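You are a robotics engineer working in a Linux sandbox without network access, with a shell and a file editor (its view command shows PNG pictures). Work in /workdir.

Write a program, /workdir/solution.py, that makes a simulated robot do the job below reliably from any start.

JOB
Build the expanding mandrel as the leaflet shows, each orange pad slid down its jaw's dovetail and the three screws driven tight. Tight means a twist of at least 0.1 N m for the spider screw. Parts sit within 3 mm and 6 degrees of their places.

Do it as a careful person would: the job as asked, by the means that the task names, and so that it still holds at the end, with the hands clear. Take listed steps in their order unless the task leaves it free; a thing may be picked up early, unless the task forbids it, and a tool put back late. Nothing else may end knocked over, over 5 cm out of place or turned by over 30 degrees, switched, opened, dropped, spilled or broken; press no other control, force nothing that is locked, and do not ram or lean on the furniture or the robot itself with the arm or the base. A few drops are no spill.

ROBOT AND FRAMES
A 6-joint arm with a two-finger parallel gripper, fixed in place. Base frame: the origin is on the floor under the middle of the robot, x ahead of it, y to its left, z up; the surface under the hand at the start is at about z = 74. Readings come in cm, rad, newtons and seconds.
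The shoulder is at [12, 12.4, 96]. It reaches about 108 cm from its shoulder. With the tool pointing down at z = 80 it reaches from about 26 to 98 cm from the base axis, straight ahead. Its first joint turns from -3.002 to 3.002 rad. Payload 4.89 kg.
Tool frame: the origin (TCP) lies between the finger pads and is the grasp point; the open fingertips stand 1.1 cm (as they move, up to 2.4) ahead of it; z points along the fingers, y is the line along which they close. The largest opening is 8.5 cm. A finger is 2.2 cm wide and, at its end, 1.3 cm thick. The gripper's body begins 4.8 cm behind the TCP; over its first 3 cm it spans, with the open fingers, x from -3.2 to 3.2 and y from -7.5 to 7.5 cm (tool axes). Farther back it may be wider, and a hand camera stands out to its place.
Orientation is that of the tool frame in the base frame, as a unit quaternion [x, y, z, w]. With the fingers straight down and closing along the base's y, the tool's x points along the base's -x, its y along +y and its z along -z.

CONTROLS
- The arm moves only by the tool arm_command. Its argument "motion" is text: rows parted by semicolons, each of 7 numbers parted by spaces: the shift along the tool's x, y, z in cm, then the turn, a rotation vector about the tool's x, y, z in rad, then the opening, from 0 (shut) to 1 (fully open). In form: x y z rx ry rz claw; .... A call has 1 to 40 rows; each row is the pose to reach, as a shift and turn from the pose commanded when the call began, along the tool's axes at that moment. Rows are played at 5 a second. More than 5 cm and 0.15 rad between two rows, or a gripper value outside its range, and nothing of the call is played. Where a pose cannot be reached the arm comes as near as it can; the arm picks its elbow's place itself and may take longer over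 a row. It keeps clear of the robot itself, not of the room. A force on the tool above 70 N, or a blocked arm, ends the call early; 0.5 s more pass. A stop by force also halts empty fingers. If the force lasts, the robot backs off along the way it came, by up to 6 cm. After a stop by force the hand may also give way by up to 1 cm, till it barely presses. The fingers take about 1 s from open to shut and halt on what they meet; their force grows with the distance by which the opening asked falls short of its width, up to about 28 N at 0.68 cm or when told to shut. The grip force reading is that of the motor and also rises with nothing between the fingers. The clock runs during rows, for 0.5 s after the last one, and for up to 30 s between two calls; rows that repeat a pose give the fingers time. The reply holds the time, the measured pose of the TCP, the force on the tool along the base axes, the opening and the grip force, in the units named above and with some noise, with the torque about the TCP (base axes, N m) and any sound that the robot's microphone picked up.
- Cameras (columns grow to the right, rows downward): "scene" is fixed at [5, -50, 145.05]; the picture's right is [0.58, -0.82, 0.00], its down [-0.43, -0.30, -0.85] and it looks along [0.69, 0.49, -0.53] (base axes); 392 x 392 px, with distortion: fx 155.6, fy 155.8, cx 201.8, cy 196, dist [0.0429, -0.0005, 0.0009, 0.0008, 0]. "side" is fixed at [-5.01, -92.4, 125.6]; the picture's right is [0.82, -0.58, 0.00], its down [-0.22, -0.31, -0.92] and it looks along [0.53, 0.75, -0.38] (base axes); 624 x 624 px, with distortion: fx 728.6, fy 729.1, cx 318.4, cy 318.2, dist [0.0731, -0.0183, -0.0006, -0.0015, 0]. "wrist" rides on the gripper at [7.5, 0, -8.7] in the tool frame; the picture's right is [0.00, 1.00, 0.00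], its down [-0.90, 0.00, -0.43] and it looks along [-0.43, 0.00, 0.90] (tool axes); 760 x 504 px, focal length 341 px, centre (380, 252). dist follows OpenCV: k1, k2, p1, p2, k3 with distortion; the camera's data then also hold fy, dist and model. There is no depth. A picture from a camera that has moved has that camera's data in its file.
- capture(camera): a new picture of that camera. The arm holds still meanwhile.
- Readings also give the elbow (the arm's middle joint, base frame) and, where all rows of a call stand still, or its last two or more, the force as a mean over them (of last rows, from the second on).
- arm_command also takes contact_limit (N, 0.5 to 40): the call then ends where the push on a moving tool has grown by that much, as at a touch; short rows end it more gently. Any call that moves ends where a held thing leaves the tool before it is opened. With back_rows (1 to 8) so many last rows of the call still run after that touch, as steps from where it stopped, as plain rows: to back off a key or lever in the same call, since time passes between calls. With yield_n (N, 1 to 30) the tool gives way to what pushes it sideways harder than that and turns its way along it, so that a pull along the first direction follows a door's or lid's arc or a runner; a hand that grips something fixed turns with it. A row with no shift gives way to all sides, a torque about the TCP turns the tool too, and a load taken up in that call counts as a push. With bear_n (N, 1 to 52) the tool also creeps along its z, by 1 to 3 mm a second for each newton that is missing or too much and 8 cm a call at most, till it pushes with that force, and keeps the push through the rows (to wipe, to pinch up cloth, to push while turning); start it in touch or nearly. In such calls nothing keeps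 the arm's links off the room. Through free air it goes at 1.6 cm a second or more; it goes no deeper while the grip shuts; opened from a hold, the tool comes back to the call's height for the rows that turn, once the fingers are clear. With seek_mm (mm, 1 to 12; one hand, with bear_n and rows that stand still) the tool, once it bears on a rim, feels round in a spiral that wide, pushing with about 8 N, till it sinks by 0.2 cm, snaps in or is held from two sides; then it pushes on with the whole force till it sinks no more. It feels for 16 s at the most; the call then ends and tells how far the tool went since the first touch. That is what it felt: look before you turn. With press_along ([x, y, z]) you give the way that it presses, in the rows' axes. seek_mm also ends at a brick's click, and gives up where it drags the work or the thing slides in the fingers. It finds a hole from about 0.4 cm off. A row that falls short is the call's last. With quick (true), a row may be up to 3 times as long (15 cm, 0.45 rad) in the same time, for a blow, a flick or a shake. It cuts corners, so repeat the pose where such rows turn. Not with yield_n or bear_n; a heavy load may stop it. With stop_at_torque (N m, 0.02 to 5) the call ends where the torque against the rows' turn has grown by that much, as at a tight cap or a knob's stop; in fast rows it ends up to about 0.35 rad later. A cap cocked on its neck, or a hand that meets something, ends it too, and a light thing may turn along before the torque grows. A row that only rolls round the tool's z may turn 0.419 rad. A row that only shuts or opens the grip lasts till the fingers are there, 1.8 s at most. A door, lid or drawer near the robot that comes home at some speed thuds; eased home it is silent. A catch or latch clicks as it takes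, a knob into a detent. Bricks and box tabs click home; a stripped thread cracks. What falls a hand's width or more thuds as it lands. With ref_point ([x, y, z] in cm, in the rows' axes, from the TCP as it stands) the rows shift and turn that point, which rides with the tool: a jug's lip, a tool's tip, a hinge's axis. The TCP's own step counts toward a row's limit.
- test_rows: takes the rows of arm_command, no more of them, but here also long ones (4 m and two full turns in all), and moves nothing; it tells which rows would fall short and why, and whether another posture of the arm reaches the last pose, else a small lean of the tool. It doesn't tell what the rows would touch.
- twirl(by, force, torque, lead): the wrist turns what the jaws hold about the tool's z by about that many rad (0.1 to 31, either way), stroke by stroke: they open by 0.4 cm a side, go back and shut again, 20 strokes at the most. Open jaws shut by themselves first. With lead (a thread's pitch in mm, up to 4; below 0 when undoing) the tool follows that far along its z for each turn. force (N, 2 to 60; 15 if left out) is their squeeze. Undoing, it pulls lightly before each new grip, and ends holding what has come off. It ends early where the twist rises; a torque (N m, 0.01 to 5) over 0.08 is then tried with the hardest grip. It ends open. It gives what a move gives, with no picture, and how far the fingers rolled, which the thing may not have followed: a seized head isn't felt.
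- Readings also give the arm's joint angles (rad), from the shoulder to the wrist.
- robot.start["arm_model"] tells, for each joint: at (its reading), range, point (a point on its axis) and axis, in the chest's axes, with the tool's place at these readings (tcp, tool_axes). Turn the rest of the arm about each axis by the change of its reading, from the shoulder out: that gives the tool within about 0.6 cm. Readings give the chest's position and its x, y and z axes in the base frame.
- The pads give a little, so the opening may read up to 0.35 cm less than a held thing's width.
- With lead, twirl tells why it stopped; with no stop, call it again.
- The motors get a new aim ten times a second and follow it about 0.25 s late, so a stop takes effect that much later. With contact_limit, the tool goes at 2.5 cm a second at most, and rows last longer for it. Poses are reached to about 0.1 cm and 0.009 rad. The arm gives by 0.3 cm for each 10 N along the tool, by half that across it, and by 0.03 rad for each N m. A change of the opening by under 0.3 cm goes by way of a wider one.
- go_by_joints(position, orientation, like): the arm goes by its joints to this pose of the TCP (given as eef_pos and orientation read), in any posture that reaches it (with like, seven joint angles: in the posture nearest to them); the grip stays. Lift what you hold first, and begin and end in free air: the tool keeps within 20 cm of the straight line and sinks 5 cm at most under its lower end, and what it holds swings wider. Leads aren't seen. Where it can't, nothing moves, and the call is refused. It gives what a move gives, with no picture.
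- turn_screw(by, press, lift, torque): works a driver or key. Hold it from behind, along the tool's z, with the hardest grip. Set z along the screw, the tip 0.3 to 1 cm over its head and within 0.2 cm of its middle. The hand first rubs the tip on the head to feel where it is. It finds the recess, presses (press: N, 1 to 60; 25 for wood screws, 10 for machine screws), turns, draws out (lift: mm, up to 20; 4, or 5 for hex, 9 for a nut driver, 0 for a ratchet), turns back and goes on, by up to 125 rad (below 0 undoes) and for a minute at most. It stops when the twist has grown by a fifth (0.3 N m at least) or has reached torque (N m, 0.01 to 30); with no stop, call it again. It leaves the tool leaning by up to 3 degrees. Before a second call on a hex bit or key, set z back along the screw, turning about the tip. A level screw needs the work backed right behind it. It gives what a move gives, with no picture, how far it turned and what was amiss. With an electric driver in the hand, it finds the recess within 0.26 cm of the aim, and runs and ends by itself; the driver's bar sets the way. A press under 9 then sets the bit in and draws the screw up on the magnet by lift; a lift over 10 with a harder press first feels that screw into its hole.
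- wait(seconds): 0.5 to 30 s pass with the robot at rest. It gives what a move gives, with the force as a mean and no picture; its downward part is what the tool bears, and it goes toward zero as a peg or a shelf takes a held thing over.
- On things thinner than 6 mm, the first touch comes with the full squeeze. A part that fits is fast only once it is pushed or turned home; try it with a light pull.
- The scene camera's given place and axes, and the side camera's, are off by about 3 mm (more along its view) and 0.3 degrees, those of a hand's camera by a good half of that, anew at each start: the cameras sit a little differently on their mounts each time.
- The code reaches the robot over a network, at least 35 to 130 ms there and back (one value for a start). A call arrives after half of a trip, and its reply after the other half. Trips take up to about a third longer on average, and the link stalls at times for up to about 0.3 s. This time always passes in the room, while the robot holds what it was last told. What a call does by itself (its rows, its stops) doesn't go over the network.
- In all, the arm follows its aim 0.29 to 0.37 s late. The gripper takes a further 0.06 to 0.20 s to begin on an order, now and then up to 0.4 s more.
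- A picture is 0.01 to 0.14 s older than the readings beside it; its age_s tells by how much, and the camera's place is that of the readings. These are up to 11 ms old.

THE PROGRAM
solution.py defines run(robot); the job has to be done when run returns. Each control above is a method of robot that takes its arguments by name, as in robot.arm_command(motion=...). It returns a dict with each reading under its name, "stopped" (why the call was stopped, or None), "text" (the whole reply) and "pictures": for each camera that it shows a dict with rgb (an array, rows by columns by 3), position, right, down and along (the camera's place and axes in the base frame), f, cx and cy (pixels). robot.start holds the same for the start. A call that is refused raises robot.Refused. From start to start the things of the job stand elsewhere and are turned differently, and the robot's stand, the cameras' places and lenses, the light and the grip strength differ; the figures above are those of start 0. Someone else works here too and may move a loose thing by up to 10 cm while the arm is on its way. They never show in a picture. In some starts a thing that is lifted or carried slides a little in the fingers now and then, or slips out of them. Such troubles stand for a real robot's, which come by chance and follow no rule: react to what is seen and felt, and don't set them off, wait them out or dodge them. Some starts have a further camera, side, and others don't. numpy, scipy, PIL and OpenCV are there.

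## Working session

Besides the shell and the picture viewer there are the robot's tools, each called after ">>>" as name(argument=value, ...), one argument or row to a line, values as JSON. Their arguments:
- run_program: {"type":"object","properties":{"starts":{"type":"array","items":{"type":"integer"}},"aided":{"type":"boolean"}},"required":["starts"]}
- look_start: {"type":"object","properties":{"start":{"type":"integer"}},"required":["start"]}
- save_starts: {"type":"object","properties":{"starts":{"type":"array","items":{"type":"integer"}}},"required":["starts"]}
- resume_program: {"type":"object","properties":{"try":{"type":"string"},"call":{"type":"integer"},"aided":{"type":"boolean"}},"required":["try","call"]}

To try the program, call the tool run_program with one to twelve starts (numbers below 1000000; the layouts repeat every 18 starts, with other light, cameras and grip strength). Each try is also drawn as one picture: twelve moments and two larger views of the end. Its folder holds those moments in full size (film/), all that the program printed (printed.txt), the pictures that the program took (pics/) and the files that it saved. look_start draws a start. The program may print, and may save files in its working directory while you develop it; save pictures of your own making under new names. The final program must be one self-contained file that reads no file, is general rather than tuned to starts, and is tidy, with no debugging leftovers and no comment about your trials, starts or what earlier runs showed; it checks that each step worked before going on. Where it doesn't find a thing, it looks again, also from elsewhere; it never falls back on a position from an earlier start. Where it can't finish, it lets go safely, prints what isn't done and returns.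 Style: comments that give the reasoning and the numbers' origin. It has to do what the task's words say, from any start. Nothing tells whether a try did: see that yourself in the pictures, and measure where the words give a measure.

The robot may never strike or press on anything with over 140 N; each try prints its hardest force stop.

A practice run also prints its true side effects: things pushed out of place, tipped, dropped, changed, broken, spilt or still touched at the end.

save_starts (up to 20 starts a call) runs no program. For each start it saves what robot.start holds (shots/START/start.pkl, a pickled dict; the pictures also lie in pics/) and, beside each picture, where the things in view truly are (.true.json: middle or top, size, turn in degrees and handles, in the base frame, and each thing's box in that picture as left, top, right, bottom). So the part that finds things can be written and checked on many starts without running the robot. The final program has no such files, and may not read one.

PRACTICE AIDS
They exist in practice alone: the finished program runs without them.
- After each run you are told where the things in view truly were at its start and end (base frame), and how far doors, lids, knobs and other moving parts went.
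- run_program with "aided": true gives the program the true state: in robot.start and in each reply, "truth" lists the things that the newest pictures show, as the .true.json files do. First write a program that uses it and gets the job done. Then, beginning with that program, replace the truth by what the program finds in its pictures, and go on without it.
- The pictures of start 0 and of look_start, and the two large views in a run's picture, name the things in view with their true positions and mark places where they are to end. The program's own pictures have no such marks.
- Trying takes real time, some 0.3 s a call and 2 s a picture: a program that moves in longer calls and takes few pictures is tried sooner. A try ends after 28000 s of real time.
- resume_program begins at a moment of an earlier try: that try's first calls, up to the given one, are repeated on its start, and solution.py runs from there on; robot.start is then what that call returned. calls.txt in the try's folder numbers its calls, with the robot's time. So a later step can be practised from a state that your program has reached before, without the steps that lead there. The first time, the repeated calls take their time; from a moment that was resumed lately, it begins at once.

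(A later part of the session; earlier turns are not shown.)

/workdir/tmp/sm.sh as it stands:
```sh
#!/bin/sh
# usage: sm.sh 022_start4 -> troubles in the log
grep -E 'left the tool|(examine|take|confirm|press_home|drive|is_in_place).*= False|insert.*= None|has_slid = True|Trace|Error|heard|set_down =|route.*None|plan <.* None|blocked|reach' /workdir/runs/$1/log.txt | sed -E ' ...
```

>>> run_program(
  starts=[6,14,13,10,12,24,32,19],
  aided=true,
)

```text
start 6: the program ran to its end; ended at 1128 s after 507 calls; force stops 0; side effects: none; picture: runs/028_start6/film.png
truly, at the start (base frame, cm): mandrel jaw middle [85.9, 10.8, 76.1], turned -129.0 degrees; orange rubber pad middle [54.4, 32.3, 75.7], turned 17.0 degrees; mandrel jaw middle [77.3, 8.7, 76.1], turned 162.0 degrees; orange rubber pad middle [65.1, 56.6, 75.7], turned -175.0 degrees; mandrel jaw middle [85.2, 26.2, 76.1], turned 124.0 degrees; orange rubber pad middle [52.8, 41.6, 75.7], turned -13.0 degrees; mandrel jaw middle [95.8, -8.4, 76.1], turned -72.0 degrees; orange rubber pad middle [81.2, 18.6, 75.7], turned -5.0 degrees; mandrel jaw middle [85.7, -1.8, 76.1], turned 42.0 degrees; orange rubber pad middle [45.5, 38.7, 75.7], turned -68.0 degrees; mandrel jaw middle [93.2, 0.8, 76.1], turned -101.0 degrees; orange rubber pad middle [58.6, 20.4, 75.7], turned 133.0 degrees; green return spring middle [85.8, 17.5, 74.9], turned 127.0 degrees; white spreader cone middle [67.4, 41.8, 76.0], turned -56.0 degrees; blue retaining spider middle [51.1, 52.8, 74.9], turned -180.0 degrees; spider screw middle [61.4, 51.5, 74.9], turned 123.0 degrees
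truly, at the end (base frame, cm): mandrel jaw middle [68.8, 17.5, 78.7], turned -105.0 degrees; orange rubber pad middle [72.7, 32.3, 79.1], turned 75.0 degrees; mandrel jaw middle [64.2, 22.0, 78.7], turned -165.0 degrees; orange rubber pad middle [64.0, 29.9, 79.1], turned 136.0 degrees; mandrel jaw middle [65.8, 28.3, 78.7], turned 135.0 degrees; orange rubber pad middle [76.8, 17.3, 79.1], turned -46.0 degrees; mandrel jaw middle [76.6, 25.4, 78.7], turned 15.0 degrees; orange rubber pad middle [79.0, 26.0, 79.1], turned 16.0 degrees; mandrel jaw middle [72.1, 29.9, 78.7], turned 75.0 degrees; orange rubber pad middle [68.1, 15.0, 79.1], turned -105.0 degrees; mandrel jaw middle [75.0, 19.1, 78.7], turned -45.0 degrees; orange rubber pad middle [61.7, 21.3, 79.1], turned -165.0 degrees; white spreader cone middle [70.4, 23.7, 80.4], turned -74.0 degrees; blue retaining spider middle [69.9, 25.3, 83.4], turned -165.0 degrees; spider screw middle [77.2, 21.9, 82.6], turned 46.0 degrees; spider screw middle [68.6, 30.5, 82.6], turned 27.0 degrees
The mandrel is built and its screws are tight.

start 14: the program ran to its end; ended at 1567 s after 774 calls; force stops 0; side effects: none; picture: runs/028_start14/film.png
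truly, at the start (base frame, cm): mandrel jaw middle [47.0, 72.2, 76.1], turned -115.0 degrees; orange rubber pad middle [11.1, 70.0, 75.7], turned 132.0 degrees; mandrel jaw middle [48.7, 94.0, 76.1], turned -98.0 degrees; orange rubber pad middle [2.4, 69.2, 75.7], turned -101.0 degrees; mandrel jaw middle [43.9, 77.8, 76.1], turned 17.0 degrees; orange rubber pad middle [-2.6, 63.9, 75.7], turned -66.0 degrees; mandrel jaw middle [18.4, 78.1, 76.1], turned -128.0 degrees; orange rubber pad middle [-11.4, 68.6, 75.7], turned -11.0 degrees; mandrel jaw middle [54.9, 68.2, 76.1], turned -71.0 degrees; orange rubber pad middle [15.2, 66.3, 75.7], turned 62.0 degrees; mandrel jaw middle [61.5, 59.9, 76.1], turned 168.0 degrees; orange rubber pad middle [-6.3, 73.3, 75.7], turned -91.0 degrees; green return spring middle [18.2, 57.1, 74.9], turned -52.0 degrees; white spreader cone middle [12.8, 85.6, 76.0], turned -19.0 degrees; blue retaining spider middle [-11.7, 93.0, 74.9], turned -29.0 degrees; spider screw middle [-4.3, 83.1, 74.9], turned -132.0 degrees
truly, at the end (base frame, cm): mandrel jaw middle [26.2, 64.5, 78.7], turned -120.0 degrees; orange rubber pad middle [25.0, 77.7, 79.1], turned 121.0 degrees; mandrel jaw middle [26.3, 75.7, 78.7], turned 121.0 degrees; orange rubber pad middle [24.9, 62.3, 79.1], turned -120.0 degrees; mandrel jaw middle [35.9, 70.1, 78.7], turned 0.0 degrees; orange rubber pad middle [33.9, 62.3, 79.1], turned -61.0 degrees; mandrel jaw middle [23.0, 70.0, 78.7], turned -180.0 degrees; orange rubber pad middle [38.5, 70.1, 79.1], turned 0.0 degrees; mandrel jaw middle [32.7, 64.5, 78.7], turned -60.0 degrees; orange rubber pad middle [33.9, 77.8, 79.1], turned 60.0 degrees; mandrel jaw middle [32.7, 75.7, 78.7], turned 60.0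 degrees; orange rubber pad middle [20.5, 70.0, 79.1], turned -179.0 degrees; green return spring middle [29.6, 70.0, 77.5], turned -60.0 degrees; white spreader cone middle [29.5, 70.0, 80.4], turned -21.0 degrees; blue retaining spider middle [29.8, 68.3, 83.4], turned 11.0 degrees; spider screw middle [23.4, 73.6, 83.2], turned -147.0 degrees
Stopped: a screw is not to be found
Not done: 1 screw(s) not fitted, 3 screw(s) not tight, the driver is not in its block

start 13: the program ran to its end; ended at 1255 s after 630 calls; force stops 0; side effects: none; picture: runs/028_start13/film.png
truly, at the start (base frame, cm): mandrel jaw middle [13.6, 54.4, 76.1], turned 12.0 degrees; orange rubber pad middle [2.1, 59.6, 75.7], turned -136.0 degrees; mandrel jaw middle [59.1, 68.3, 76.1], turned 42.0 degrees; orange rubber pad middle [-3.1, 63.4, 75.7], turned 142.0 degrees; mandrel jaw middle [50.5, 88.3, 76.1], turned 171.0 degrees; orange rubber pad middle [-13.8, 70.7, 75.7], turned -63.0 degrees; mandrel jaw middle [52.9, 70.7, 76.1], turned 93.0 degrees; orange rubber pad middle [-18.5, 64.7, 75.7], turned -42.0 degrees; mandrel jaw middle [35.6, 56.6, 76.1], turned -48.0 degrees; orange rubber pad middle [-11.0, 58.4, 75.7], turned 31.0 degrees; mandrel jaw middle [43.4, 67.3, 76.1], turned -16.0 degrees; orange rubber pad middle [7.0, 60.9, 75.7], turned -125.0 degrees; green return spring middle [31.6, 77.8, 74.9], turned 153.0 degrees; white spreader cone middle [-1.7, 78.6, 76.0], turned -97.0 degrees; blue retaining spider middle [-23.5, 83.2, 74.9], turned 1.0 degrees; spider screw middle [29.8, 71.1, 74.9], turned -120.0 degrees
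truly, at the end (base frame, cm): mandrel jaw middle [25.3, 66.6, 78.7], turned 0.0 degrees; orange rubber pad middle [9.8, 66.6, 79.1], turned -180.0 degrees; mandrel jaw middle [12.4, 66.6, 78.7], turned -180.0 degrees; orange rubber pad middle [14.6, 74.3, 79.1], turned 121.0 degrees; mandrel jaw middle [22.1, 72.2, 78.7], turned 60.0 degrees; orange rubber pad middle [23.5, 58.9, 79.1], turned -59.0 degrees; mandrel jaw middle [15.7, 72.2, 78.7], turned 120.0 degrees; orange rubber pad middle [23.4, 74.4, 79.1], turned 60.0 degrees; mandrel jaw middle [22.1, 61.0, 78.7], turned -59.0 degrees; orange rubber pad middle [27.8, 66.7, 79.1], turned 0.0 degrees; mandrel jaw middle [15.7, 61.0, 78.7], turned -120.0 degrees; orange rubber pad middle [14.4, 58.8, 79.1], turned -120.0 degrees; green return spring middle [18.8, 66.5, 77.5], turned 153.0 degrees; white spreader cone middle [18.9, 66.6, 80.4], turned -128.0 degrees; blue retaining spider middle [18.8, 64.8, 83.4], turned -1.0 degrees; spider screw middle [12.8, 70.1, 82.6], turned -170.0 degrees
The mandrel is built and its screws are tight.

start 10: the program ran to its end; ended at 1234 s after 428 calls; force stops 0; side effects: none; picture: runs/028_start10/film.png
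truly, at the start (base frame, cm): mandrel jaw middle [34.6, -64.8, 76.1], turned 118.0 degrees; orange rubber pad middle [32.1, -24.2, 75.7], turned 156.0 degrees; mandrel jaw middle [37.2, -56.8, 76.1], turned 82.0 degrees; orange rubber pad middle [40.4, -5.0, 75.7], turned -79.0 degrees; mandrel jaw middle [65.6, -54.5, 76.1], turned -152.0 degrees; orange rubber pad middle [46.5, 1.2, 75.7], turned -81.0 degrees; mandrel jaw middle [51.1, -40.7, 76.1], turned 171.0 degrees; orange rubber pad middle [50.0, -20.2, 75.7], turned 43.0 degrees; mandrel jaw middle [42.6, -47.5, 76.1], turned 177.0 degrees; orange rubber pad middle [34.1, -12.8, 75.7], turned 120.0 degrees; mandrel jaw middle [46.3, -63.2, 76.1], turned -157.0 degrees; orange rubber pad middle [55.9, -22.7, 75.7], turned -46.0 degrees; green return spring middle [61.3, -5.4, 74.9], turned 134.0 degrees; white spreader cone middle [53.8, -11.0, 76.0], turned -90.0 degrees; blue retaining spider middle [67.0, 8.3, 74.9], turned 130.0 degrees; spider screw middle [60.9, -40.5, 74.9], turned 168.0 degrees
truly, at the end (base frame, cm): mandrel jaw middle [47.3, -32.7, 78.7], turned -30.0 degrees; orange rubber pad middle [32.1, -24.2, 75.7], turned 156.0 degrees; mandrel jaw middle [41.8, -23.2, 78.7], turned 90.0 degrees; orange rubber pad middle [40.4, -5.0, 75.7], turned -79.0 degrees; mandrel jaw middle [64.5, -51.2, 75.2], turned -167.0 degrees; orange rubber pad middle [46.5, 1.2, 75.7], turned -81.0 degrees; mandrel jaw middle [36.2, -26.2, 78.7], turned 150.0 degrees; orange rubber pad middle [50.0, -20.2, 75.7], turned 43.0 degrees; mandrel jaw middle [36.3, -32.7, 78.7], turned -150.0 degrees; orange rubber pad middle [34.1, -12.8, 75.7], turned 120.0 degrees; mandrel jaw middle [41.8, -35.9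, 78.7], turned -90.0 degrees; orange rubber pad middle [55.9, -22.7, 75.7], turned -46.0 degrees; green return spring middle [41.8, -29.6, 77.5], turned 107.0 degrees; white spreader cone middle [53.8, -11.0, 76.0], turned -90.0 degrees; blue retaining spider middle [67.0, 8.3, 74.9], turned 130.0 degrees; spider screw middle [60.9, -40.5, 74.9], turned 168.0 degrees
Stopped: a jaw would not go into its place
Not done: 1 jaw(s) not fitted, 6 pad(s) not fitted, 1 cone(s) not fitted, 1 spider(s) not fitted, 3 screw(s) not fitted, 3 screw(s) not tight

start 12: the program ran to its end; ended at 1193 s after 586 calls; force stops 0; side effects: none; picture: runs/028_start12/film.png
truly, at the start (base frame, cm): mandrel jaw middle [38.0, 20.7, 76.1], turned 87.0 degrees; orange rubber pad middle [42.2, 45.8, 75.7], turned 25.0 degrees; mandrel jaw middle [90.6, -14.4, 76.1], turned 12.0 degrees; orange rubber pad middle [41.2, 38.4, 75.7], turned -3.0 degrees; mandrel jaw middle [72.2, -14.6, 76.1], turned 162.0 degrees; orange rubber pad middle [33.2, 26.3, 75.7], turned 5.0 degrees; mandrel jaw middle [79.0, -9.0, 76.1], turned 80.0 degrees; orange rubber pad middle [70.4, 8.8, 75.7], turned -82.0 degrees; mandrel jaw middle [72.2, -3.0, 76.1], turned 125.0 degrees; orange rubber pad middle [30.5, 34.5, 75.7], turned -164.0 degrees; mandrel jaw middle [61.5, -3.0, 76.1], turned 59.0 degrees; orange rubber pad middle [59.5, 49.0, 75.7], turned -148.0 degrees; green return spring middle [59.4, 27.5, 74.9], turned 97.0 degrees; white spreader cone middle [54.9, 34.9, 76.0], turned 180.0 degrees; blue retaining spider middle [28.1, 51.3, 74.9], turned -125.0 degrees; spider screw middle [74.7, 2.6, 74.9], turned 70.0 degrees
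truly, at the end (base frame, cm): mandrel jaw middle [50.8, 18.2, 78.7], turned 135.0 degrees; orange rubber pad middle [64.0, 15.8, 79.1], turned 15.0 degrees; mandrel jaw middle [53.8, 7.5, 78.7], turned -105.0 degrees; orange rubber pad middle [46.7, 11.3, 79.1], turned -165.0 degrees; mandrel jaw middle [49.2, 12.0, 78.7], turned -165.0 degrees; orange rubber pad middle [61.8, 7.2, 79.1], turned -45.0 degrees; mandrel jaw middle [60.0, 9.1, 78.7], turned -45.0 degrees; orange rubber pad middle [53.1, 5.1, 79.1], turned -104.0 degrees; mandrel jaw middle [61.7, 15.3, 78.7], turned 15.0 degrees; orange rubber pad middle [49.1, 19.9, 79.1], turned 135.0 degrees; mandrel jaw middle [57.1, 20.0, 78.7], turned 75.0 degrees; orange rubber pad middle [57.6, 22.4, 79.1], turned 75.0 degrees; green return spring middle [55.4, 13.8, 77.5], turned 77.0 degrees; white spreader cone middle [55.4, 13.6, 80.4], turned 163.0 degrees; blue retaining spider middle [55.0, 15.4, 83.4], turned -165.0 degrees; spider screw middle [50.5, 8.7, 82.6], turned 18.0 degrees
The mandrel is built and its screws are tight.

start 24: the program ran to its end; ended at 1225 s after 595 calls; force stops 0; side effects: none; picture: runs/028_start24/film.png
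truly, at the start (base frame, cm): mandrel jaw middle [85.9, 10.8, 76.1], turned -129.0 degrees; orange rubber pad middle [54.4, 32.3, 75.7], turned 17.0 degrees; mandrel jaw middle [77.3, 8.7, 76.1], turned 162.0 degrees; orange rubber pad middle [65.1, 56.6, 75.7], turned -175.0 degrees; mandrel jaw middle [85.2, 26.2, 76.1], turned 124.0 degrees; orange rubber pad middle [52.8, 41.6, 75.7], turned -13.0 degrees; mandrel jaw middle [95.8, -8.4, 76.1], turned -72.0 degrees; orange rubber pad middle [81.2, 18.6, 75.7], turned -5.0 degrees; mandrel jaw middle [85.7, -1.8, 76.1], turned 42.0 degrees; orange rubber pad middle [45.5, 38.7, 75.7], turned -68.0 degrees; mandrel jaw middle [93.2, 0.8, 76.1], turned -101.0 degrees; orange rubber pad middle [58.6, 20.4, 75.7], turned 133.0 degrees; green return spring middle [85.8, 17.5, 74.9], turned 127.0 degrees; white spreader cone middle [67.4, 41.8, 76.0], turned -56.0 degrees; blue retaining spider middle [51.1, 52.8, 74.9], turned -180.0 degrees; spider screw middle [61.4, 51.5, 74.9], turned 123.0 degrees
truly, at the end (base frame, cm): mandrel jaw middle [76.7, 25.4, 78.7], turned 15.0 degrees; orange rubber pad middle [76.7, 17.5, 79.1], turned -45.0 degrees; mandrel jaw middle [64.2, 22.1, 78.7], turned -165.0 degrees; orange rubber pad middle [64.1, 30.1, 79.1], turned 135.0 degrees; mandrel jaw middle [65.9, 28.3, 78.7], turned 135.0 degrees; orange rubber pad middle [68.1, 15.2, 79.1], turned -105.0 degrees; mandrel jaw middle [75.0, 19.2, 78.7], turned -45.0 degrees; orange rubber pad middle [79.1, 26.1, 79.1], turned 15.0 degrees; mandrel jaw middle [72.1, 30.0, 78.7], turned 75.0 degrees; orange rubber pad middle [72.8, 32.4, 79.1], turned 76.0 degrees; mandrel jaw middle [68.7, 17.5, 78.7], turned -105.0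 degrees; orange rubber pad middle [61.8, 21.5, 79.1], turned -165.0 degrees; white spreader cone middle [70.5, 23.8, 80.4], turned -70.0 degrees; blue retaining spider middle [69.9, 25.4, 83.4], turned -164.0 degrees; spider screw middle [65.5, 18.8, 82.6], turned 40.0 degrees; spider screw middle [68.6, 30.5, 82.6], turned 1.0 degrees
The mandrel is built and its screws are tight.

start 32: the program ran to its end; ended at 25 s after 15 calls; force stops 0; side effects: none; picture: runs/028_start32/film.png
truly, at the start (base frame, cm): mandrel jaw middle [47.0, 72.2, 76.1], turned -115.0 degrees; orange rubber pad middle [11.1, 70.0, 75.7], turned 132.0 degrees; mandrel jaw middle [48.7, 94.0, 76.1], turned -98.0 degrees; orange rubber pad middle [2.4, 69.2, 75.7], turned -101.0 degrees; mandrel jaw middle [43.9, 77.8, 76.1], turned 17.0 degrees; orange rubber pad middle [-2.6, 63.9, 75.7], turned -66.0 degrees; mandrel jaw middle [18.4, 78.1, 76.1], turned -128.0 degrees; orange rubber pad middle [-11.4, 68.6, 75.7], turned -11.0 degrees; mandrel jaw middle [54.9, 68.2, 76.1], turned -71.0 degrees; orange rubber pad middle [15.2, 66.3, 75.7], turned 62.0 degrees; mandrel jaw middle [61.5, 59.9, 76.1], turned 168.0 degrees; orange rubber pad middle [-6.3, 73.3, 75.7], turned -91.0 degrees; green return spring middle [18.2, 57.1, 74.9], turned -52.0 degrees; white spreader cone middle [12.8, 85.6, 76.0], turned -19.0 degrees; blue retaining spider middle [-11.7, 93.0, 74.9], turned -29.0 degrees; spider screw middle [-4.3, 83.1, 74.9], turned -132.0 degrees
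truly, at the end (base frame, cm): mandrel jaw middle [47.0, 72.2, 76.1], turned -115.0 degrees; orange rubber pad middle [11.1, 70.0, 75.7], turned 132.0 degrees; mandrel jaw middle [48.7, 94.0, 76.1], turned -98.0 degrees; orange rubber pad middle [2.4, 69.2, 75.7], turned -101.0 degrees; mandrel jaw middle [43.9, 77.8, 76.1], turned 17.0 degrees; orange rubber pad middle [-2.6, 63.9, 75.7], turned -66.0 degrees; mandrel jaw middle [18.4, 78.1, 76.1], turned -128.0 degrees; orange rubber pad middle [-11.4, 68.6, 75.7], turned -11.0 degrees; mandrel jaw middle [54.9, 68.2, 76.1], turned -71.0 degrees; orange rubber pad middle [15.2, 66.3, 75.7], turned 62.0 degrees; mandrel jaw middle [61.5, 59.9, 76.1], turned 168.0 degrees; orange rubber pad middle [-6.3, 73.3, 75.7], turned -91.0 degrees; green return spring middle [18.2, 57.1, 74.9], turned -52.0 degrees; white spreader cone middle [12.8, 85.6, 76.0], turned -19.0 degrees; blue retaining spider middle [-11.7, 93.0, 74.9], turned -29.0 degrees; spider screw middle [-4.3, 83.1, 74.9], turned -132.0 degrees
Stopped: out of reach
Stopped: out of reach
Not done: 1 spring(s) not fitted, 6 jaw(s) not fitted, 6 pad(s) not fitted, 1 cone(s) not fitted, 1 spider(s) not fitted, 3 screw(s) not fitted, 3 screw(s) not tight

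start 19: the program ran to its end; ended at 1272 s after 630 calls; force stops 0; side effects: none; picture: runs/028_start19/film.png
truly, at the start (base frame, cm): mandrel jaw middle [73.1, 17.1, 76.1], turned -112.0 degrees; orange rubber pad middle [47.5, 18.0, 75.7], turned -43.0 degrees; mandrel jaw middle [81.4, 22.7, 76.1], turned -133.0 degrees; orange rubber pad middle [38.0, 29.5, 75.7], turned 158.0 degrees; mandrel jaw middle [92.3, -9.0, 76.1], turned 126.0 degrees; orange rubber pad middle [40.0, 41.6, 75.7], turned -107.0 degrees; mandrel jaw middle [70.7, 4.0, 76.1], turned -53.0 degrees; orange rubber pad middle [41.4, 52.7, 75.7], turned -149.0 degrees; mandrel jaw middle [80.5, -0.1, 76.1], turned -158.0 degrees; orange rubber pad middle [64.4, 39.9, 75.7], turned -5.0 degrees; mandrel jaw middle [56.6, 5.3, 76.1], turned -23.0 degrees; orange rubber pad middle [27.0, 45.0, 75.7], turned 49.0 degrees; green return spring middle [47.5, 29.5, 74.9], turned -77.0 degrees; white spreader cone middle [51.3, 41.7, 76.0], turned -55.0 degrees; blue retaining spider middle [57.5, 60.7, 74.9], turned 89.0 degrees; spider screw middle [75.8, -4.3, 74.9], turned 88.0 degrees
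truly, at the end (base frame, cm): mandrel jaw middle [58.7, 12.5, 78.7], turned -105.0 degrees; orange rubber pad middle [58.1, 10.0, 79.1], turned -105.0 degrees; mandrel jaw middle [62.0, 24.9, 78.7], turned 75.0 degrees; orange rubber pad middle [54.0, 24.9, 79.1], turned 136.0 degrees; mandrel jaw middle [55.8, 23.3, 78.7], turned 135.0 degrees; orange rubber pad middle [51.7, 16.4, 79.1], turned -166.0 degrees; mandrel jaw middle [65.0, 14.1, 78.7], turned -45.0 degrees; orange rubber pad middle [62.6, 27.3, 79.1], turned 75.0 degrees; mandrel jaw middle [54.2, 17.1, 78.7], turned -165.0 degrees; orange rubber pad middle [66.7, 12.3, 79.1], turned -45.0 degrees; mandrel jaw middle [66.7, 20.4, 78.7], turned 15.0 degrees; orange rubber pad middle [69.1, 20.9, 79.1], turned 15.0 degrees; green return spring middle [60.4, 18.7, 77.5], turned -89.0 degrees; white spreader cone middle [60.4, 18.7, 80.4], turned -76.0 degrees; blue retaining spider middle [62.1, 18.2, 83.4], turned 75.0 degrees; spider screw middle [55.5, 13.8, 82.6], turned -128.0 degrees
The mandrel is built and its screws are tight.
```

```bash
cd /workdir; for s in 6 24 13 12 19; do echo == $s; sh tmp/sm.sh 028_start$s 130; done; echo == 32; cat runs/028_start32/log.txt | cut -c1-250
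```

```text
== 6
 432 plan <pad [58.64 20.29 74. ] y133.0 r0 s15> None 0.8s
 442 < is_in_place <pad [54.42 32.27 74. ] y17.4 r0 s15> = False
 442 < take Plan(pad cost0.0 open5.5 pitch0.0) = False
 625 plan <pad [58.58 20.29 74. ] y133.0 r0 s15> None 1.3s
 663 < set_down = <pad [51. 34. 74.] y150.0 r0 s0>
 860 plan <screw [101.63 24.17 74. ] y-0.6 r0 s8> None 3.0s
 870 plan <screw [101.52 24.17 74. ] y7.8 r0 s11> None 2.8s
 870 plan <screw [101.52 24.17 74. ] y7.8 r0 s11> None 2.9s
 870 plan <screw [101.52 24.17 74. ] y7.8 r0 s11> None 2.5s
 925 < set_down = <driver [60.49 40.5 76.2 ] y120.0 r1 s0>
== 24
 223 < is_in_place <jaw [85.92 10.83 74. ] y-129.4 r0 s15> = False
 223 < take Plan(jaw cost0.0 open3.7 pitch0.0) = False
 269 plan <jaw [90.71 4.8 74. ] y-148.5 r0 s15> None 0.7s
 441 plan <pad [58.64 20.41 74. ] y133.0 r0 s15> None 0.8s
 620 plan <pad [58.65 20.45 74. ] y132.8 r0 s15> None 1.2s
 649 < set_down = <pad [51. 34. 74.] y150.0 r0 s0>
 872 plan <screw [101.48 24.32 74. ] y-5.4 r0 s12> None 1.9s
 880 < examine <screw [33.26 69.94 74.27] y154.8 r1 s0> = False
 884 < examine <screw [68.8 79.4 74.27] y45.4 r1 s0> = False
 888 plan <screw [101.45 24.32 74. ] y-3.1 r0 s10> None 1.8s
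 888 plan <screw [101.45 24.32 74. ] y-3.1 r0 s10> None 2.0s
 888 plan <screw [101.45 24.32 74. ] y-3.1 r0 s10> None 1.9s
 935 < set_down = <driver [60.49 40.5 76.2 ] y120.0 r1 s0>
== 13
 297 stop [52.97 70.63 84.55] goal [53.01 70.63 85.35] [0.4, -0.2, 0.4] gap 0.0 the held thing left the tool 
 301 plan <jaw [50.53 88.46 74. ] y172.6 r0 s16> None 0.1s
 374 < insert [22.22 72.25 76.6 ] = None
 391 < set_down = <jaw [58. 60. 74.] y30.0 r0 s0>
 515 < insert [12.58 66.69 76.6 ] = None
 534 < set_down = <jaw [52. 65. 74.] y150.0 r0 s0>
 583 plan <jaw [50.54 88.42 74. ] y172.8 r0 s16> None 0.1s
 622 < set_down = <jaw [56. 62. 74.] y150.0 r0 s0>
== 12
 382 < insert [49.18 11.98 76.6 ] = None
 400 < set_down = <jaw [77. -8. 74.] y180.0 r0 s0>
== 19
 260 plan <jaw [81.3 22.62 74. ] y-133.6 r0 s14> None 0.6s
 366 plan <jaw [81.27 22.68 74. ] y-133.5 r0 s12> None 0.4s
 402 < set_down = <jaw [85. -1. 74.] y-150.0 r0 s0>
 912 < is_in_place <screw [86.87 22.93 74. ] y18.2 r0 s9> = False
 912 < take Plan(screw cost0.4 open2.4 pitch-0.2) = False
 931 stop [58.32 12.14 87.78] goal [55.38 13.69 88.37] [0.3, -0.1, 1.0] gap 0.0 the held thing left the tool ['heard: thud']
 938 < examine <screw [68.73 61.79 74.27] y129.8 r1 s0> = False
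== 32
    9  pic 1 [ 65.4    8.55 118.08] [-1.56 -0.1 ]
   11  pic 2 [ 55.73  33.64 117.89] [-1.11 -0.1 ]
   14  pic 3 [ 30.21  41.39 117.99] [-0.65 -0.1 ]
   16  pic 4 [  9.63  48.15 117.96] [-0.21 -0.1 ]
   19  pic 5 [-11.64  44.74 117.96] [ 0.24 -0.1 ]
   22  pic 6 [-36.17  39.2  118.21] [ 0.69 -0.1 ]
   24  stop [-48.12  24.11 118.01] goal [-51.33  17.67 118.  ] [-0.8, -0.1, -0.1] gap 8.5  ["out of reach, approached as far as the arm can: row 6 (row 6: the arm would meet the robot's body; short by 3.4 cm and 0.052 rad)"]
   24  > recover
   24  < recover = None
   25  stop [-48.12  24.11 118.  ] goal [-44.23  22.38 108.  ] [0.0, 0.4, -1.3] gap 8.5  ["out of reach, approached as far as the arm can: row 1 (row 1: the arm would meet the robot's body; short by 3.5 cm and 0.035 rad)"]
   25  end cpu 3 [0. 0. 0. 0. 0. 0.]
```

```bash
cd /workdir; for s in 14 10; do echo == $s; sh tmp/sm.sh 028_start$s 130 | head -50; done
```

```text
== 14
 208 < insert [26.19 64.43 76.6 ] = None
 223 < set_down = <jaw [ 3. 78. 74.] y-90.0 r0 s0>
 431 plan <jaw [48.65 93.92 74. ] y-98.2 r0 s15> None 0.3s
 504 < insert [26.19 75.57 76.6 ] = None
 522 < set_down = <jaw [-21. 75. 74.] y150.0 r0 s0>
 547 stop [23.33 76.54 92.46] goal [26.26 75.46 86.45] [1.2, -0.2, -0.4] gap 0.01 the held thing left the tool ['heard: thud']
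 552 plan <jaw [48.64 93.9 74. ] y-98.4 r0 s15> None 0.2s
 552 plan <jaw [48.64 93.9 74. ] y-98.4 r0 s15> None 3.0s
 552 plan <jaw [48.64 93.9 74. ] y-98.4 r0 s15> None 2.9s
 603 < set_down = <driver [-0.03 78. 76.2 ] y180.0 r1 s0>
 722 < set_down = <jaw [-22. 64. 74.] y150.0 r0 s0>
 789 stop [17.52 67.84 89.15] goal [33.53 77.15 87.99] [0.7, 0.0, -0.5] gap 0.01 the held thing left the tool 
 1320 < examine <screw [60.08 61.01 74. ] y-1.7 r0 s0> = False
== 10
 280 < insert [ 41.85 -22.99 76.6 ] = None
 296 < set_down = <jaw [49. 14. 74.] y150.0 r0 s0>
 367 stop [ 65.92 -54.31 104.13] goal [ 41.85 -23.13 86.49] [0.0, -0.7, 0.1] gap 0.03 the held thing left the tool 
 492 plan <jaw [ 64.97 -53.04 75.18] y-166.3 r2 s9> None 2.4s
 492 plan <jaw [ 64.97 -53.04 75.18] y-166.3 r2 s9> None 2.0s
 492 plan <jaw [ 64.97 -53.04 75.18] y-166.3 r2 s9> None 2.3s
 522 plan <jaw [ 64.97 -53.03 75.18] y-166.4 r2 s9> None 2.1s
 522 plan <jaw [ 64.97 -53.03 75.18] y-166.4 r2 s9> None 1.9s
 522 plan <jaw [ 64.97 -53.03 75.18] y-166.4 r2 s9> None 2.0s
 552 plan <jaw [ 64.98 -53.02 75.18] y-166.1 r2 s9> None 2.2s
 552 plan <jaw [ 64.98 -53.02 75.18] y-166.1 r2 s9> None 2.1s
 552 plan <jaw [ 64.98 -53.02 75.18] y-166.1 r2 s9> None 2.0s
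 582 plan <jaw [ 64.97 -53.02 75.18] y-166.2 r2 s9> None 1.7s
 582 plan <jaw [ 64.97 -53.02 75.18] y-166.2 r2 s9> None 2.0s
 582 plan <jaw [ 64.97 -53.02 75.18] y-166.2 r2 s9> None 2.1s
 613 plan <jaw [ 64.95 -53.01 75.18] y-166.2 r2 s9> None 2.0s
 613 plan <jaw [ 64.95 -53.01 75.18] y-166.2 r2 s9> None 1.9s
 613 plan <jaw [ 64.95 -53.01 75.18] y-166.2 r2 s9> None 2.0s
 642 plan <jaw [ 64.96 -53.03 75.18] y-166.0 r2 s9> None 2.0s
 642 plan <jaw [ 64.96 -53.03 75.18] y-166.0 r2 s9> None 2.0s
 642 plan <jaw [ 64.96 -53.03 75.18] y-166.0 r2 s9> None 2.3s
 673 plan <jaw [ 64.97 -53.03 75.18] y-166.1 r2 s9> None 2.1s
 673 plan <jaw [ 64.97 -53.03 75.18] y-166.1 r2 s9> None 2.0s
 673 plan <jaw [ 64.97 -53.03 75.18] y-166.1 r2 s9> None 2.4s
 704 plan <jaw [ 64.96 -53.02 75.18] y-166.4 r2 s9> None 1.9s
 704 plan <jaw [ 64.96 -53.02 75.18] y-166.4 r2 s9> None 1.8s
 704 plan <jaw [ 64.96 -53.02 75.18] y-166.4 r2 s9> None 2.4s
 734 plan <jaw [ 64.96 -53.02 75.18] y-166.3 r2 s9> None 1.9s
 734 plan <jaw [ 64.96 -53.02 75.18] y-166.3 r2 s9> None 2.0s
 734 plan <jaw [ 64.96 -53.02 75.18] y-166.3 r2 s9> None 2.3s
 764 plan <jaw [ 64.94 -53.03 75.18] y-166.3 r2 s9> None 1.9s
 764 plan <jaw [ 64.94 -53.03 75.18] y-166.3 r2 s9> None 1.9s
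 764 plan <jaw [ 64.94 -53.03 75.18] y-166.3 r2 s9> None 2.3s
 794 plan <jaw [ 64.94 -53.03 75.18] y-166.3 r2 s9> None 1.8s
 794 plan <jaw [ 64.94 -53.03 75.18] y-166.3 r2 s9> None 1.8s
 794 plan <jaw [ 64.94 -53.03 75.18] y-166.3 r2 s9> None 2.2s
 824 plan <jaw [ 64.96 -53.03 75.18] y-166.2 r2 s9> None 2.0s
 824 plan <jaw [ 64.96 -53.03 75.18] y-166.2 r2 s9> None 1.8s
 824 plan <jaw [ 64.96 -53.03 75.18] y-166.2 r2 s9> None 2.7s
 854 plan <jaw [ 64.94 -53.03 75.18] y-166.1 r2 s9> None 2.0s
 854 plan <jaw [ 64.94 -53.03 75.18] y-166.1 r2 s9> None 1.8s
 854 plan <jaw [ 64.94 -53.03 75.18] y-166.1 r2 s9> None 2.1s
 885 plan <jaw [ 64.97 -53.03 75.18] y-166.1 r2 s9> None 1.8s
 885 plan <jaw [ 64.97 -53.03 75.18] y-166.1 r2 s9> None 2.0s
 885 plan <jaw [ 64.97 -53.03 75.18] y-166.1 r2 s9> None 2.0s
 914 plan <jaw [ 64.96 -53.04 75.18] y-166.2 r2 s9> None 2.1s
 914 plan <jaw [ 64.96 -53.04 75.18] y-166.2 r2 s9> None 1.7s
 914 plan <jaw [ 64.96 -53.04 75.18] y-166.2 r2 s9> None 1.8s
 942 plan <jaw [ 64.97 -53.03 75.18] y-166.2 r2 s9> None 1.6s
 942 plan <jaw [ 64.97 -53.03 75.18] y-166.2 r2 s9> None 1.3s
```

```bash
cd /workdir; grep -n -B14 'insert.*= None' runs/028_start13/log.txt runs/028_start12/log.txt runs/028_start14/log.txt runs/028_start10/log.txt | grep -E 'stop|insert|take' | sed -E 's/^runs.028_//; s/log.txt.[0-9]+.//; s/ +/ /g; s/stopped in row.*//' | cut -c1-120 | awk 'NR%1==0' | head -70
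```

```text
start13/ 323 < take Plan(jaw cost0.1 open3.7 pitch0.0) = True
start13/ 340 stop [22.11 72.08 82.35] goal [22.11 72.06 81.51] [-0.4, 0.0, 0.5] gap 2.4 
start13/ 344 stop [22.13 72.09 82.34] goal [22.17 72.17 81.51] [-1.0, -1.1, -0.7] gap 2.4 
start13/ 349 stop [22.08 71.99 82.35] goal [22.05 71.96 81.51] [-0.5, -0.3, 0.5] gap 2.4 
start13/ 353 stop [22.03 72.05 82.32] goal [22.03 72.11 81.51] [0.0, -0.5, -0.1] gap 2.4 
start13/ 357 stop [22.13 72.03 82.78] goal [22.2 72.01 81.51] [-0.7, 1.2, 0.2] gap 2.4 
start13/ 359 stop [22.14 72.07 82.78] goal [22.23 72.27 82.78] [-1.3, -1.4, -0.1] gap 2.4 
start13/ 361 stop [22.16 72.09 82.36] goal [22.23 72.27 81.51] [0.4, -0.3, 0.0] gap 2.4 
start13/ 365 stop [21.95 72. 82.71] goal [21.99 71.86 81.51] [0.7, 1.6, -1.5] gap 2.4 
start13/ 367 stop [21.92 72.07 82.81] goal [21.94 72.16 82.73] [1.0, -0.3, -0.6] gap 2.4 
start13/ 369 stop [21.99 72.07 82.34] goal [21.94 72.16 81.51] [0.1, 0.0, -0.1] gap 2.4 
start13/ 372 stop [22.15 71.98 82.89] goal [22.29 71.96 82.73] [-2.3, 0.0, -1.1] gap 2.4 
start13/ 374 stop [22.09 71.98 82.73] goal [22.29 71.96 81.51] [-1.0, 0.1, -1.6] gap 2.4 
start13/ 374 < insert [22.22 72.25 76.6 ] = None
start13/ 459 < take Plan(jaw cost0.1 open3.7 pitch0.0) = True
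start13/ 481 stop [12.67 66.69 82.79] goal [12.73 66.69 81.49] [-1.0, -0.4, -1.2] gap 2.38 
start13/ 485 stop [12.59 66.64 82.4 ] goal [12.61 66.69 81.49] [0.4, -1.0, -0.8] gap 2.38 
start13/ 487 stop [12.73 66.66 82.75] goal [12.85 66.69 82.71] [1.0, 0.7, -1.0] gap 2.38 
start13/ 489 stop [12.7 66.63 82.37] goal [12.85 66.69 81.49] [-0.4, -0.7, -0.8] gap 2.38 
start13/ 494 stop [12.66 66.59 82.34] goal [12.73 66.59 81.49] [0.2, 0.4, 0.0] gap 2.38 
start13/ 496 stop [12.7 66.68 82.68] goal [12.73 66.79 82.71] [-0.6, -2.4, -0.3] gap 2.38 
start13/ 498 stop [12.71 66.65 82.41] goal [12.73 66.79 81.49] [0.7, -1.3, -1.0] gap 2.38 
start13/ 502 stop [12.45 66.61 82.39] goal [12.49 66.69 81.49] [0.0, -1.1, -0.4] gap 2.38 
start13/ 506 stop [12.9 66.68 82.61] goal [12.97 66.69 81.49] [0.6, -1.3, 0.2] gap 2.38 
start13/ 511 stop [12.68 66.49 82.29] goal [12.73 66.49 81.49] [-0.4, 2.3, -0.5] gap 2.38 
start13/ 513 stop [12.68 66.69 82.73] goal [12.73 66.89 82.71] [-0.7, -0.9, -1.1] gap 2.38 
start13/ 515 stop [12.67 66.68 82.43] goal [12.73 66.89 81.49] [0.2, -1.8, -0.6] gap 2.38 
start13/ 515 < insert [12.58 66.69 76.6 ] = None
start12/ 333 < take Plan(jaw cost0.0 open3.7 pitch0.0) = True
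start12/ 350 stop [49.37 12.07 82.16] goal [49.36 12.03 81.47] [-0.4, 0.4, 0.0] gap 2.42 
start12/ 353 stop [49.29 12.01 82.66] goal [49.24 12. 81.47] [2.2, 0.8, -1.0] gap 2.42 
start12/ 358 stop [49.44 12.08 82.14] goal [49.47 12.06 81.47] [-0.2, 0.5, -0.2] gap 2.42 
start12/ 362 stop [49.38 12.04 82.5 ] goal [49.38 11.93 81.47] [-0.5, 0.2, -1.7] gap 2.42 
start12/ 367 stop [49.36 12.11 82.14] goal [49.33 12.13 81.47] [0.9, -0.4, 0.9] gap 2.42 
start12/ 369 stop [49.23 11.97 82.73] goal [49.12 11.97 82.69] [1.1, -1.0, 0.1] gap 2.42 
start12/ 371 stop [49.36 12.01 82.59] goal [49.12 11.97 81.47] [0.8, 0.7, 0.4] gap 2.42 
start12/ 375 stop [49.58 12.01 82.65] goal [49.59 12.09 81.47] [-1.7, -0.5, -1.2] gap 2.42 
start12/ 377 stop [49.53 11.96 82.7 ] goal [49.41 11.84 82.69] [-0.8, 1.2, -0.5] gap 2.42 
start12/ 378 stop [49.55 12. 82.61] goal [49.41 11.84 81.47] [0.1, 1.2, -0.3] gap 2.42 
start12/ 382 stop [49.38 12.16 82.62] goal [49.3 12.22 81.47] [-0.4, -0.6, -1.4] gap 2.42 
start12/ 382 < insert [49.18 11.98 76.6 ] = None
start14/ 159 < take Plan(jaw cost0.4 open3.7 pitch-0.2) = True
start14/ 176 stop [26.57 64.89 82.62] goal [26.45 64.89 81.42] [0.3, 0.9, -1.9] gap 2.36 
start14/ 178 stop [26.53 64.86 82.65] goal [26.39 64.78 82.64] [1.1, 0.9, -0.7] gap 2.36 
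start14/ 180 stop [26.53 64.95 82.29] goal [26.39 64.78 81.42] [0.7, -0.3, -0.4] gap 2.36 
start14/ 184 stop [26.59 64.97 82.27] goal [26.51 64.99 81.42] [-0.2, 0.9, 0.3] gap 2.36 
start14/ 188 stop [26.56 64.85 82.47] goal [26.54 64.84 81.42] [-2.3, 0.7, -2.0] gap 2.36 
start14/ 192 stop [26.49 64.91 82.28] goal [26.37 64.94 81.42] [-0.3, -0.1, 0.1] gap 2.36 
start14/ 194 stop [26.47 64.84 82.61] goal [26.33 64.68 82.64] [0.5, 0.3, -1.0] gap 2.36 
start14/ 196 stop [26.47 64.85 82.3 ] goal [26.33 64.68 81.42] [0.1, 0.8, 0.3] gap 2.36 
start14/ 199 stop [26.59 64.97 82.59] goal [26.57 65.1 82.64] [-1.2, -0.2, -1.7] gap 2.36 
start14/ 200 stop [26.6 65.02 82.28] goal [26.57 65.1 81.42] [-0.6, -0.8, 0.4] gap 2.36 
start14/ 203 stop [26.65 64.86 82.81] goal [26.62 64.79 82.64] [-0.6, 0.3, 0.3] gap 2.36 
start14/ 204 stop [26.57 64.86 82.46] goal [26.62 64.79 81.42] [-0.5, 0.4, -0.8] gap 2.36 
start14/ 208 stop [26.36 64.93 82.8 ] goal [26.28 64.99 81.42] [0.8, -0.5, -0.4] gap 2.36 
start14/ 208 < insert [26.19 64.43 76.6 ] = None
start14/ 452 < take Plan(jaw cost0.0 open3.7 pitch0.0) = True
start14/ 470 stop [26.22 75.48 82.63] goal [26.25 75.47 81.46] [-0.1, 1.5, -0.7] gap 2.39 
start14/ 474 stop [26.18 75.62 82.4 ] goal [26.19 75.58 81.46] [1.3, 0.7, -0.6] gap 2.39 
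start14/ 478 stop [26.29 75.32 82.46] goal [26.31 75.37 81.46] [1.9, -0.3, -2.0] gap 2.39 
start14/ 480 stop [26.22 75.49 82.6 ] goal [26.16 75.42 82.68] [0.0, 0.4, -1.1] gap 2.39 
start14/ 482 stop [26.3 75.54 82.32] goal [26.16 75.42 81.46] [1.8, 0.1, -0.3] gap 2.39 
start14/ 487 stop [26.28 75.6 82.17] goal [26.33 75.52 81.46] [0.6, -0.1, -0.3] gap 2.39 
start14/ 491 stop [26.2 75.64 82.64] goal [26.13 75.68 81.46] [-0.2, -0.1, 0.2] gap 2.39 
start14/ 495 stop [26.34 75.44 82.54] goal [26.37 75.26 81.46] [0.6, 3.9, -2.6] gap 2.39 
start14/ 498 stop [26.29 75.39 82.82] goal [26.07 75.37 82.68] [0.0, 0.7, -0.4] gap 2.39 
start14/ 499 stop [26.3 75.43 82.65] goal [26.07 75.37 81.46] [1.7, 1.3, -0.2] gap 2.39 
start14/ 504 stop [26.33 75.66 82.16] goal [26.42 75.57 81.46] [0.2, -0.5, -0.2] gap 2.39 
start14/ 504 < insert [26.19 75.57 76.6 ] = None
start10/ 249 stop [ 41.85 -23.1 83. ] goal [ 41.85 -23.14 81.64] [-0.3, -0.6, -1.2] gap 2.39 
```

View /workdir/runs/028_start14/film.png

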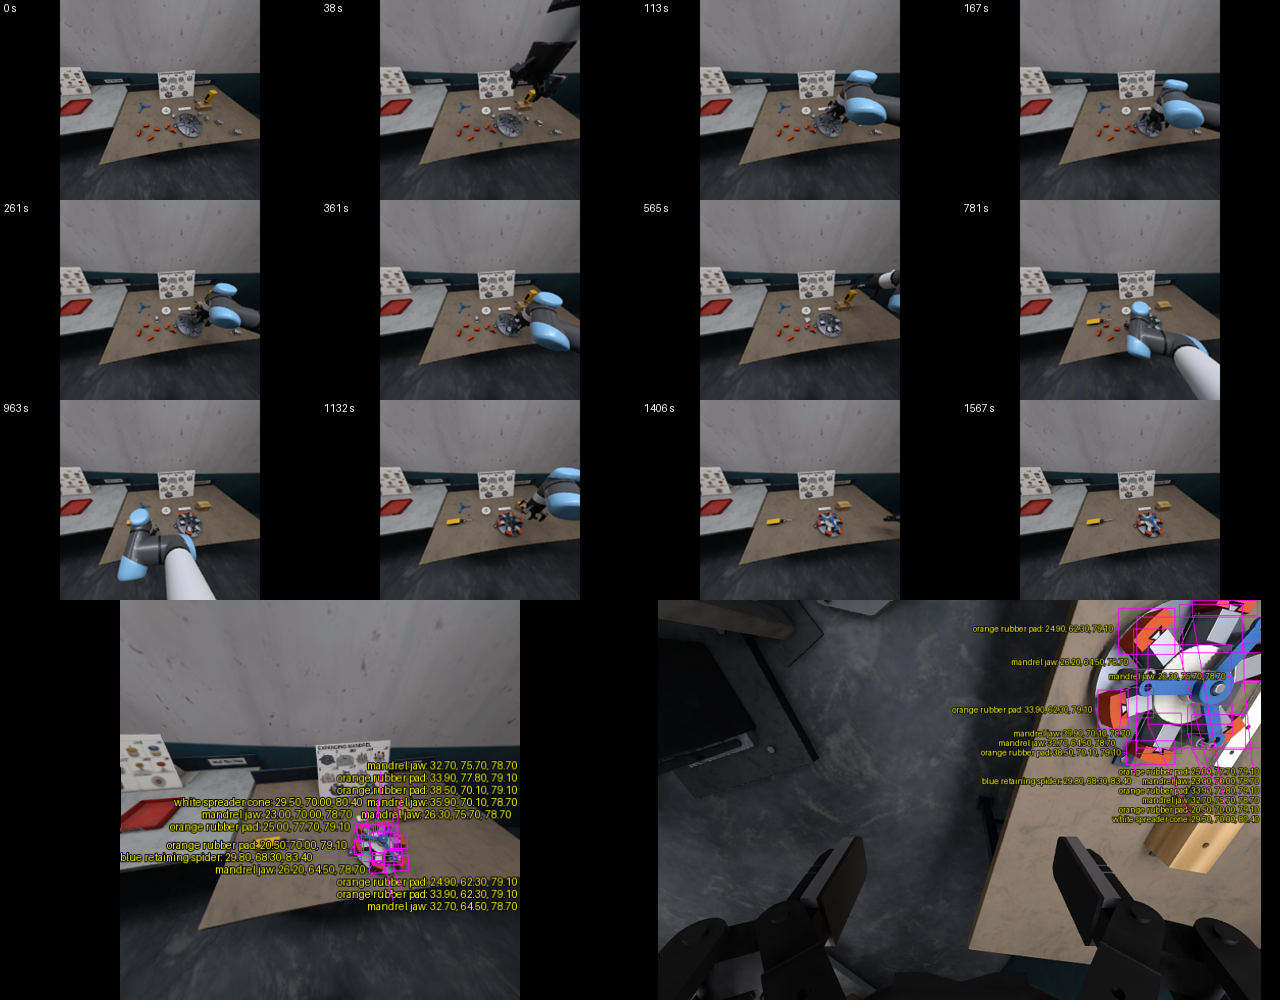

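```bash
cd /workdir; grep -n 'screw' runs/028_start14/log.txt | sed -E 's/ +/ /g' | sed -E 's/[+-]<(jaw|pad|cone|spider|spring|strip)[^>]*>//g' | cut -c1-170 | head -40; tail -1 runs/028_start14/log.txt | cut -c1-2000 | tr '<' '\n' | grep -E 'screw|driver|strip'
```

```text
22: 67 see 5.8s  +<screw [63.66 59.17 74. ] y-0.8 r0 s5> +<screw [60.08 61.01 74. ] y-1.7 r0 s4>   
24: 67 see 2.5s  +<screw [58.91 82.41 74. ] y4.9 r0 s5>
26: 67 see 1.9s  -<screw [63.66 59.17 74. ] y-0.8 r0 s5>
32: 89 see 1.2s +<screw [-4.32 82.95 74. ] y6.3 r0 s8>  
151: 438 see 3.0s +<screw [58.86 82.23 74.27] y125.9 r1 s7> -<screw [59.03 82.41 74. ] y-2.2 r0 s9>
221: 676 see 2.1s  -<screw [-4.32 82.95 74. ] y6.3 r0 s8>
259: 768 see 5.5s +<screw [-4.47 83.13 74. ] y-2.3 r0 s7>
371: 1148 see 2.7s -<screw [-4.36 82.98 74. ] y4.3 r0 s11>
385: 1200 see 0.3s +<screw [-4.36 82.89 74. ] y2.1 r0 s14>
399: 1246 > try_part screw
402: 1249 < examine <screw [58.87 82.46 74. ] y-6.6 r0 s12> = True
403: 1249 plan <screw [58.87 82.46 74. ] y-6.6 r0 s12> Plan(screw cost1.2 open2.4 pitch0.6) 0.4s
405: 1252 fit is_in_place <screw [58.84 82.47 74. ] y-8.6 r0 s0> moved [-0.04 0.01 0. ] 1.9deg sup 0.50
406: 1252 < is_in_place <screw [58.87 82.46 74. ] y-6.6 r0 s12> = True
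407: 1261 < take Plan(screw cost1.2 open2.4 pitch0.6) = True
419: 1317 fit confirm <screw [35.38 73.49 82.3 ] y-10.4 r0 s0> moved [-0.09 -0.01 0. ] 25.4deg sup 0.77
420: 1317 < confirm <screw [35.38 73.49 82.3 ] y-10.4 r0 s0> = True
422: 1317 > try_part screw
424: 1320 see 6.1s -<screw [60.08 61.01 74. ] y-1.7 r0 s0>
425: 1320 < examine <screw [60.08 61.01 74. ] y-1.7 r0 s0> = False
427: 1320 > try_part screw
430: 1332 < examine <screw [-4.36 83. 74. ] y4.3 r0 s12> = True
431: 1332 plan <screw [-4.36 83. 74. ] y4.3 r0 s12> Plan(screw cost0.0 open2.4 pitch0.0) 0.4s
433: 1335 fit is_in_place <screw [-4.41 83.03 74. ] y-18.5 r0 s0> moved [-0.04 0.03 0. ] 22.8deg sup 0.64
434: 1335 < is_in_place <screw [-4.36 83. 74. ] y4.3 r0 s12> = True
435: 1342 < take Plan(screw cost0.0 open2.4 pitch0.0) = True
439: 1366 fit confirm <screw [23.35 73.5 82.3 ] y-15.8 r0 s0> moved [ 0.01 -0. 0. ] 0.8deg sup 0.87
440: 1366 < confirm <screw [23.35 73.5 82.3 ] y-15.8 r0 s0> = True
442: 1366 > try_part screw
535: 1567 end cpu 188 [-0.01 0.18 -0.1 -2.76 0.9 -1.48] <base [29.4 70. 74. ] y-90.0 r0 s0> <holder [50.46 85.03 74. ] y90.1 r0 s4> <leaflet [ 29.75 103.27 74. ] y89.9 r0
screw [35.38 73.49 82.3 ] y-10.4 r0 s0> 
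screw [23.35 73.5  82.3 ] y-15.8 r0 s0> 
strip [32.45 86.09 74.  ] y-0.0 r0 s15> 
driver [ 0.26 77.77 76.2 ] y-179.7 r1 s13>
```

```bash
cd /workdir; for r in runs/*_start14; do [ -f $r/log.txt ] && echo $r && grep -oE '\+<screw[^>]*>' $r/log.txt | tr '\n' ' '; echo; done; sed -n '442,535p' runs/028_start14/log.txt | grep pic | awk '{print $3,$4,$5,$6,$7,$8}' | tr '\n' ';' | cut -c1-1800
```

```text
runs/022_start14
+<screw [49.29 92.59 74.27] y-122.1 r1 s4> +<screw [58.91 82.44 74.  ] y-10.2 r0 s7> +<screw [-4.47 83.02 74.  ] y7.5 r0 s8> +<screw [49.59 91.58 74.27] y-143.2 r1 s4> 
runs/024_start14

runs/028_start14
+<screw [63.66 59.17 74.  ] y-0.8 r0 s5> +<screw [60.08 61.01 74.  ] y-1.7 r0 s4> +<screw [58.91 82.41 74.  ] y4.9 r0 s5> +<screw [-4.32 82.95 74.  ] y6.3 r0 s8> +<screw [58.86 82.23 74.27] y125.9 r1 s7> +<screw [-4.47 83.13 74.  ] y-2.3 r0 s7> +<screw [-4.36 82.89 74.  ] y2.1 r0 s14> 
84 [57.37 62.34 97.64] [-1.38 0.;85 [15.19 80.3 97.28] [-1.38 -0.;86 [34.46 89.94 90.2 ] [-2.96;87 [-18.61 87.71 95.11] [-2.43 0.35];88 [82.16 55.57 94.82] [-2.43 0.35];89 [50.71 65.72 87.22] [-2.43 0.;90 [35.27 58.16 87.33] [-2.43 0.;91 [23.12 96.43 86.77] [-1.91 0.35];92 [67.65 62.66 86.88] [-1.91 0.35];93 [-23.85 93.42 84.73] [-1.91 0.7;94 [38.1 91.23 88.42] [-2.96 0.7;95 [33.55 81.82 87.19] [-2.95 0.;96 [14.89 83.03 87.12] [-2.95 0.;97 [77.59 68.5 84.55] [-2.95 0.7;98 [-33.92 83.88 86.89] [-2.43 0.35];99 [43.09 90.02 88.35] [-2.95 0.69];100 [60.01 81.76 84.62] [-1.91 0.7;101 [10.4 77.87 97.29] [-2.43 0.;102 [47.19 70.11 97.22] [-2.95 -0.;103 [-10.83 64.1 97.27] [-2.95 0.;104 [67.7 64.92 94.86] [-2.95 0.35];105 [16.78 93.65 94.41] [-2.43 0.35];106 [-24.1 89.79 94.65] [-1.91 0.35];107 [-29.75 66.97 97.1 ] [-1.91;108 [37.71 88.31 90.11] [-2.95 0.7;109 [30.63 57.24 97.26] [-2.96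 -0.;110 [59.29 77.36 95.01] [-1.38 0.35];111 [11.32 74.27 87.14] [-1.91 0.;112 [-2.93 90.56 86.84] [-1.91 0.35];113 [46.87 62.81 87.16] [-1.38 -0.;114 [26.45 89.65 86.75] [-2.43 0.35];115 [ 0.62 61.31 87.36] [-2.95;116 [-20.33 66.23 87.58] [2.8 0.;117 [61.28 81.37 85.07] [-1.39 0.7;118 [79.1 63.5 86.74] [-1.91 0.35];119 [19.34 57.68 87.71] [-1.91 0.;120 [-1.21 98.92 84.43] [-1.91 0.7;121 [-29.85 80.36 87.39] [-1.91 0.;122 [-28.88 93.06 84.72] [-1.91 0.7;123 [38.79 92. 88.07] [-2.95 0.7;124 [-8.95 83.02 87.39] [-2.95 0.01];125 [75.52 56.6 87.33] [-2.95 0.;126 [68.21 78.07 84.66] [-2.95 0.7;
```

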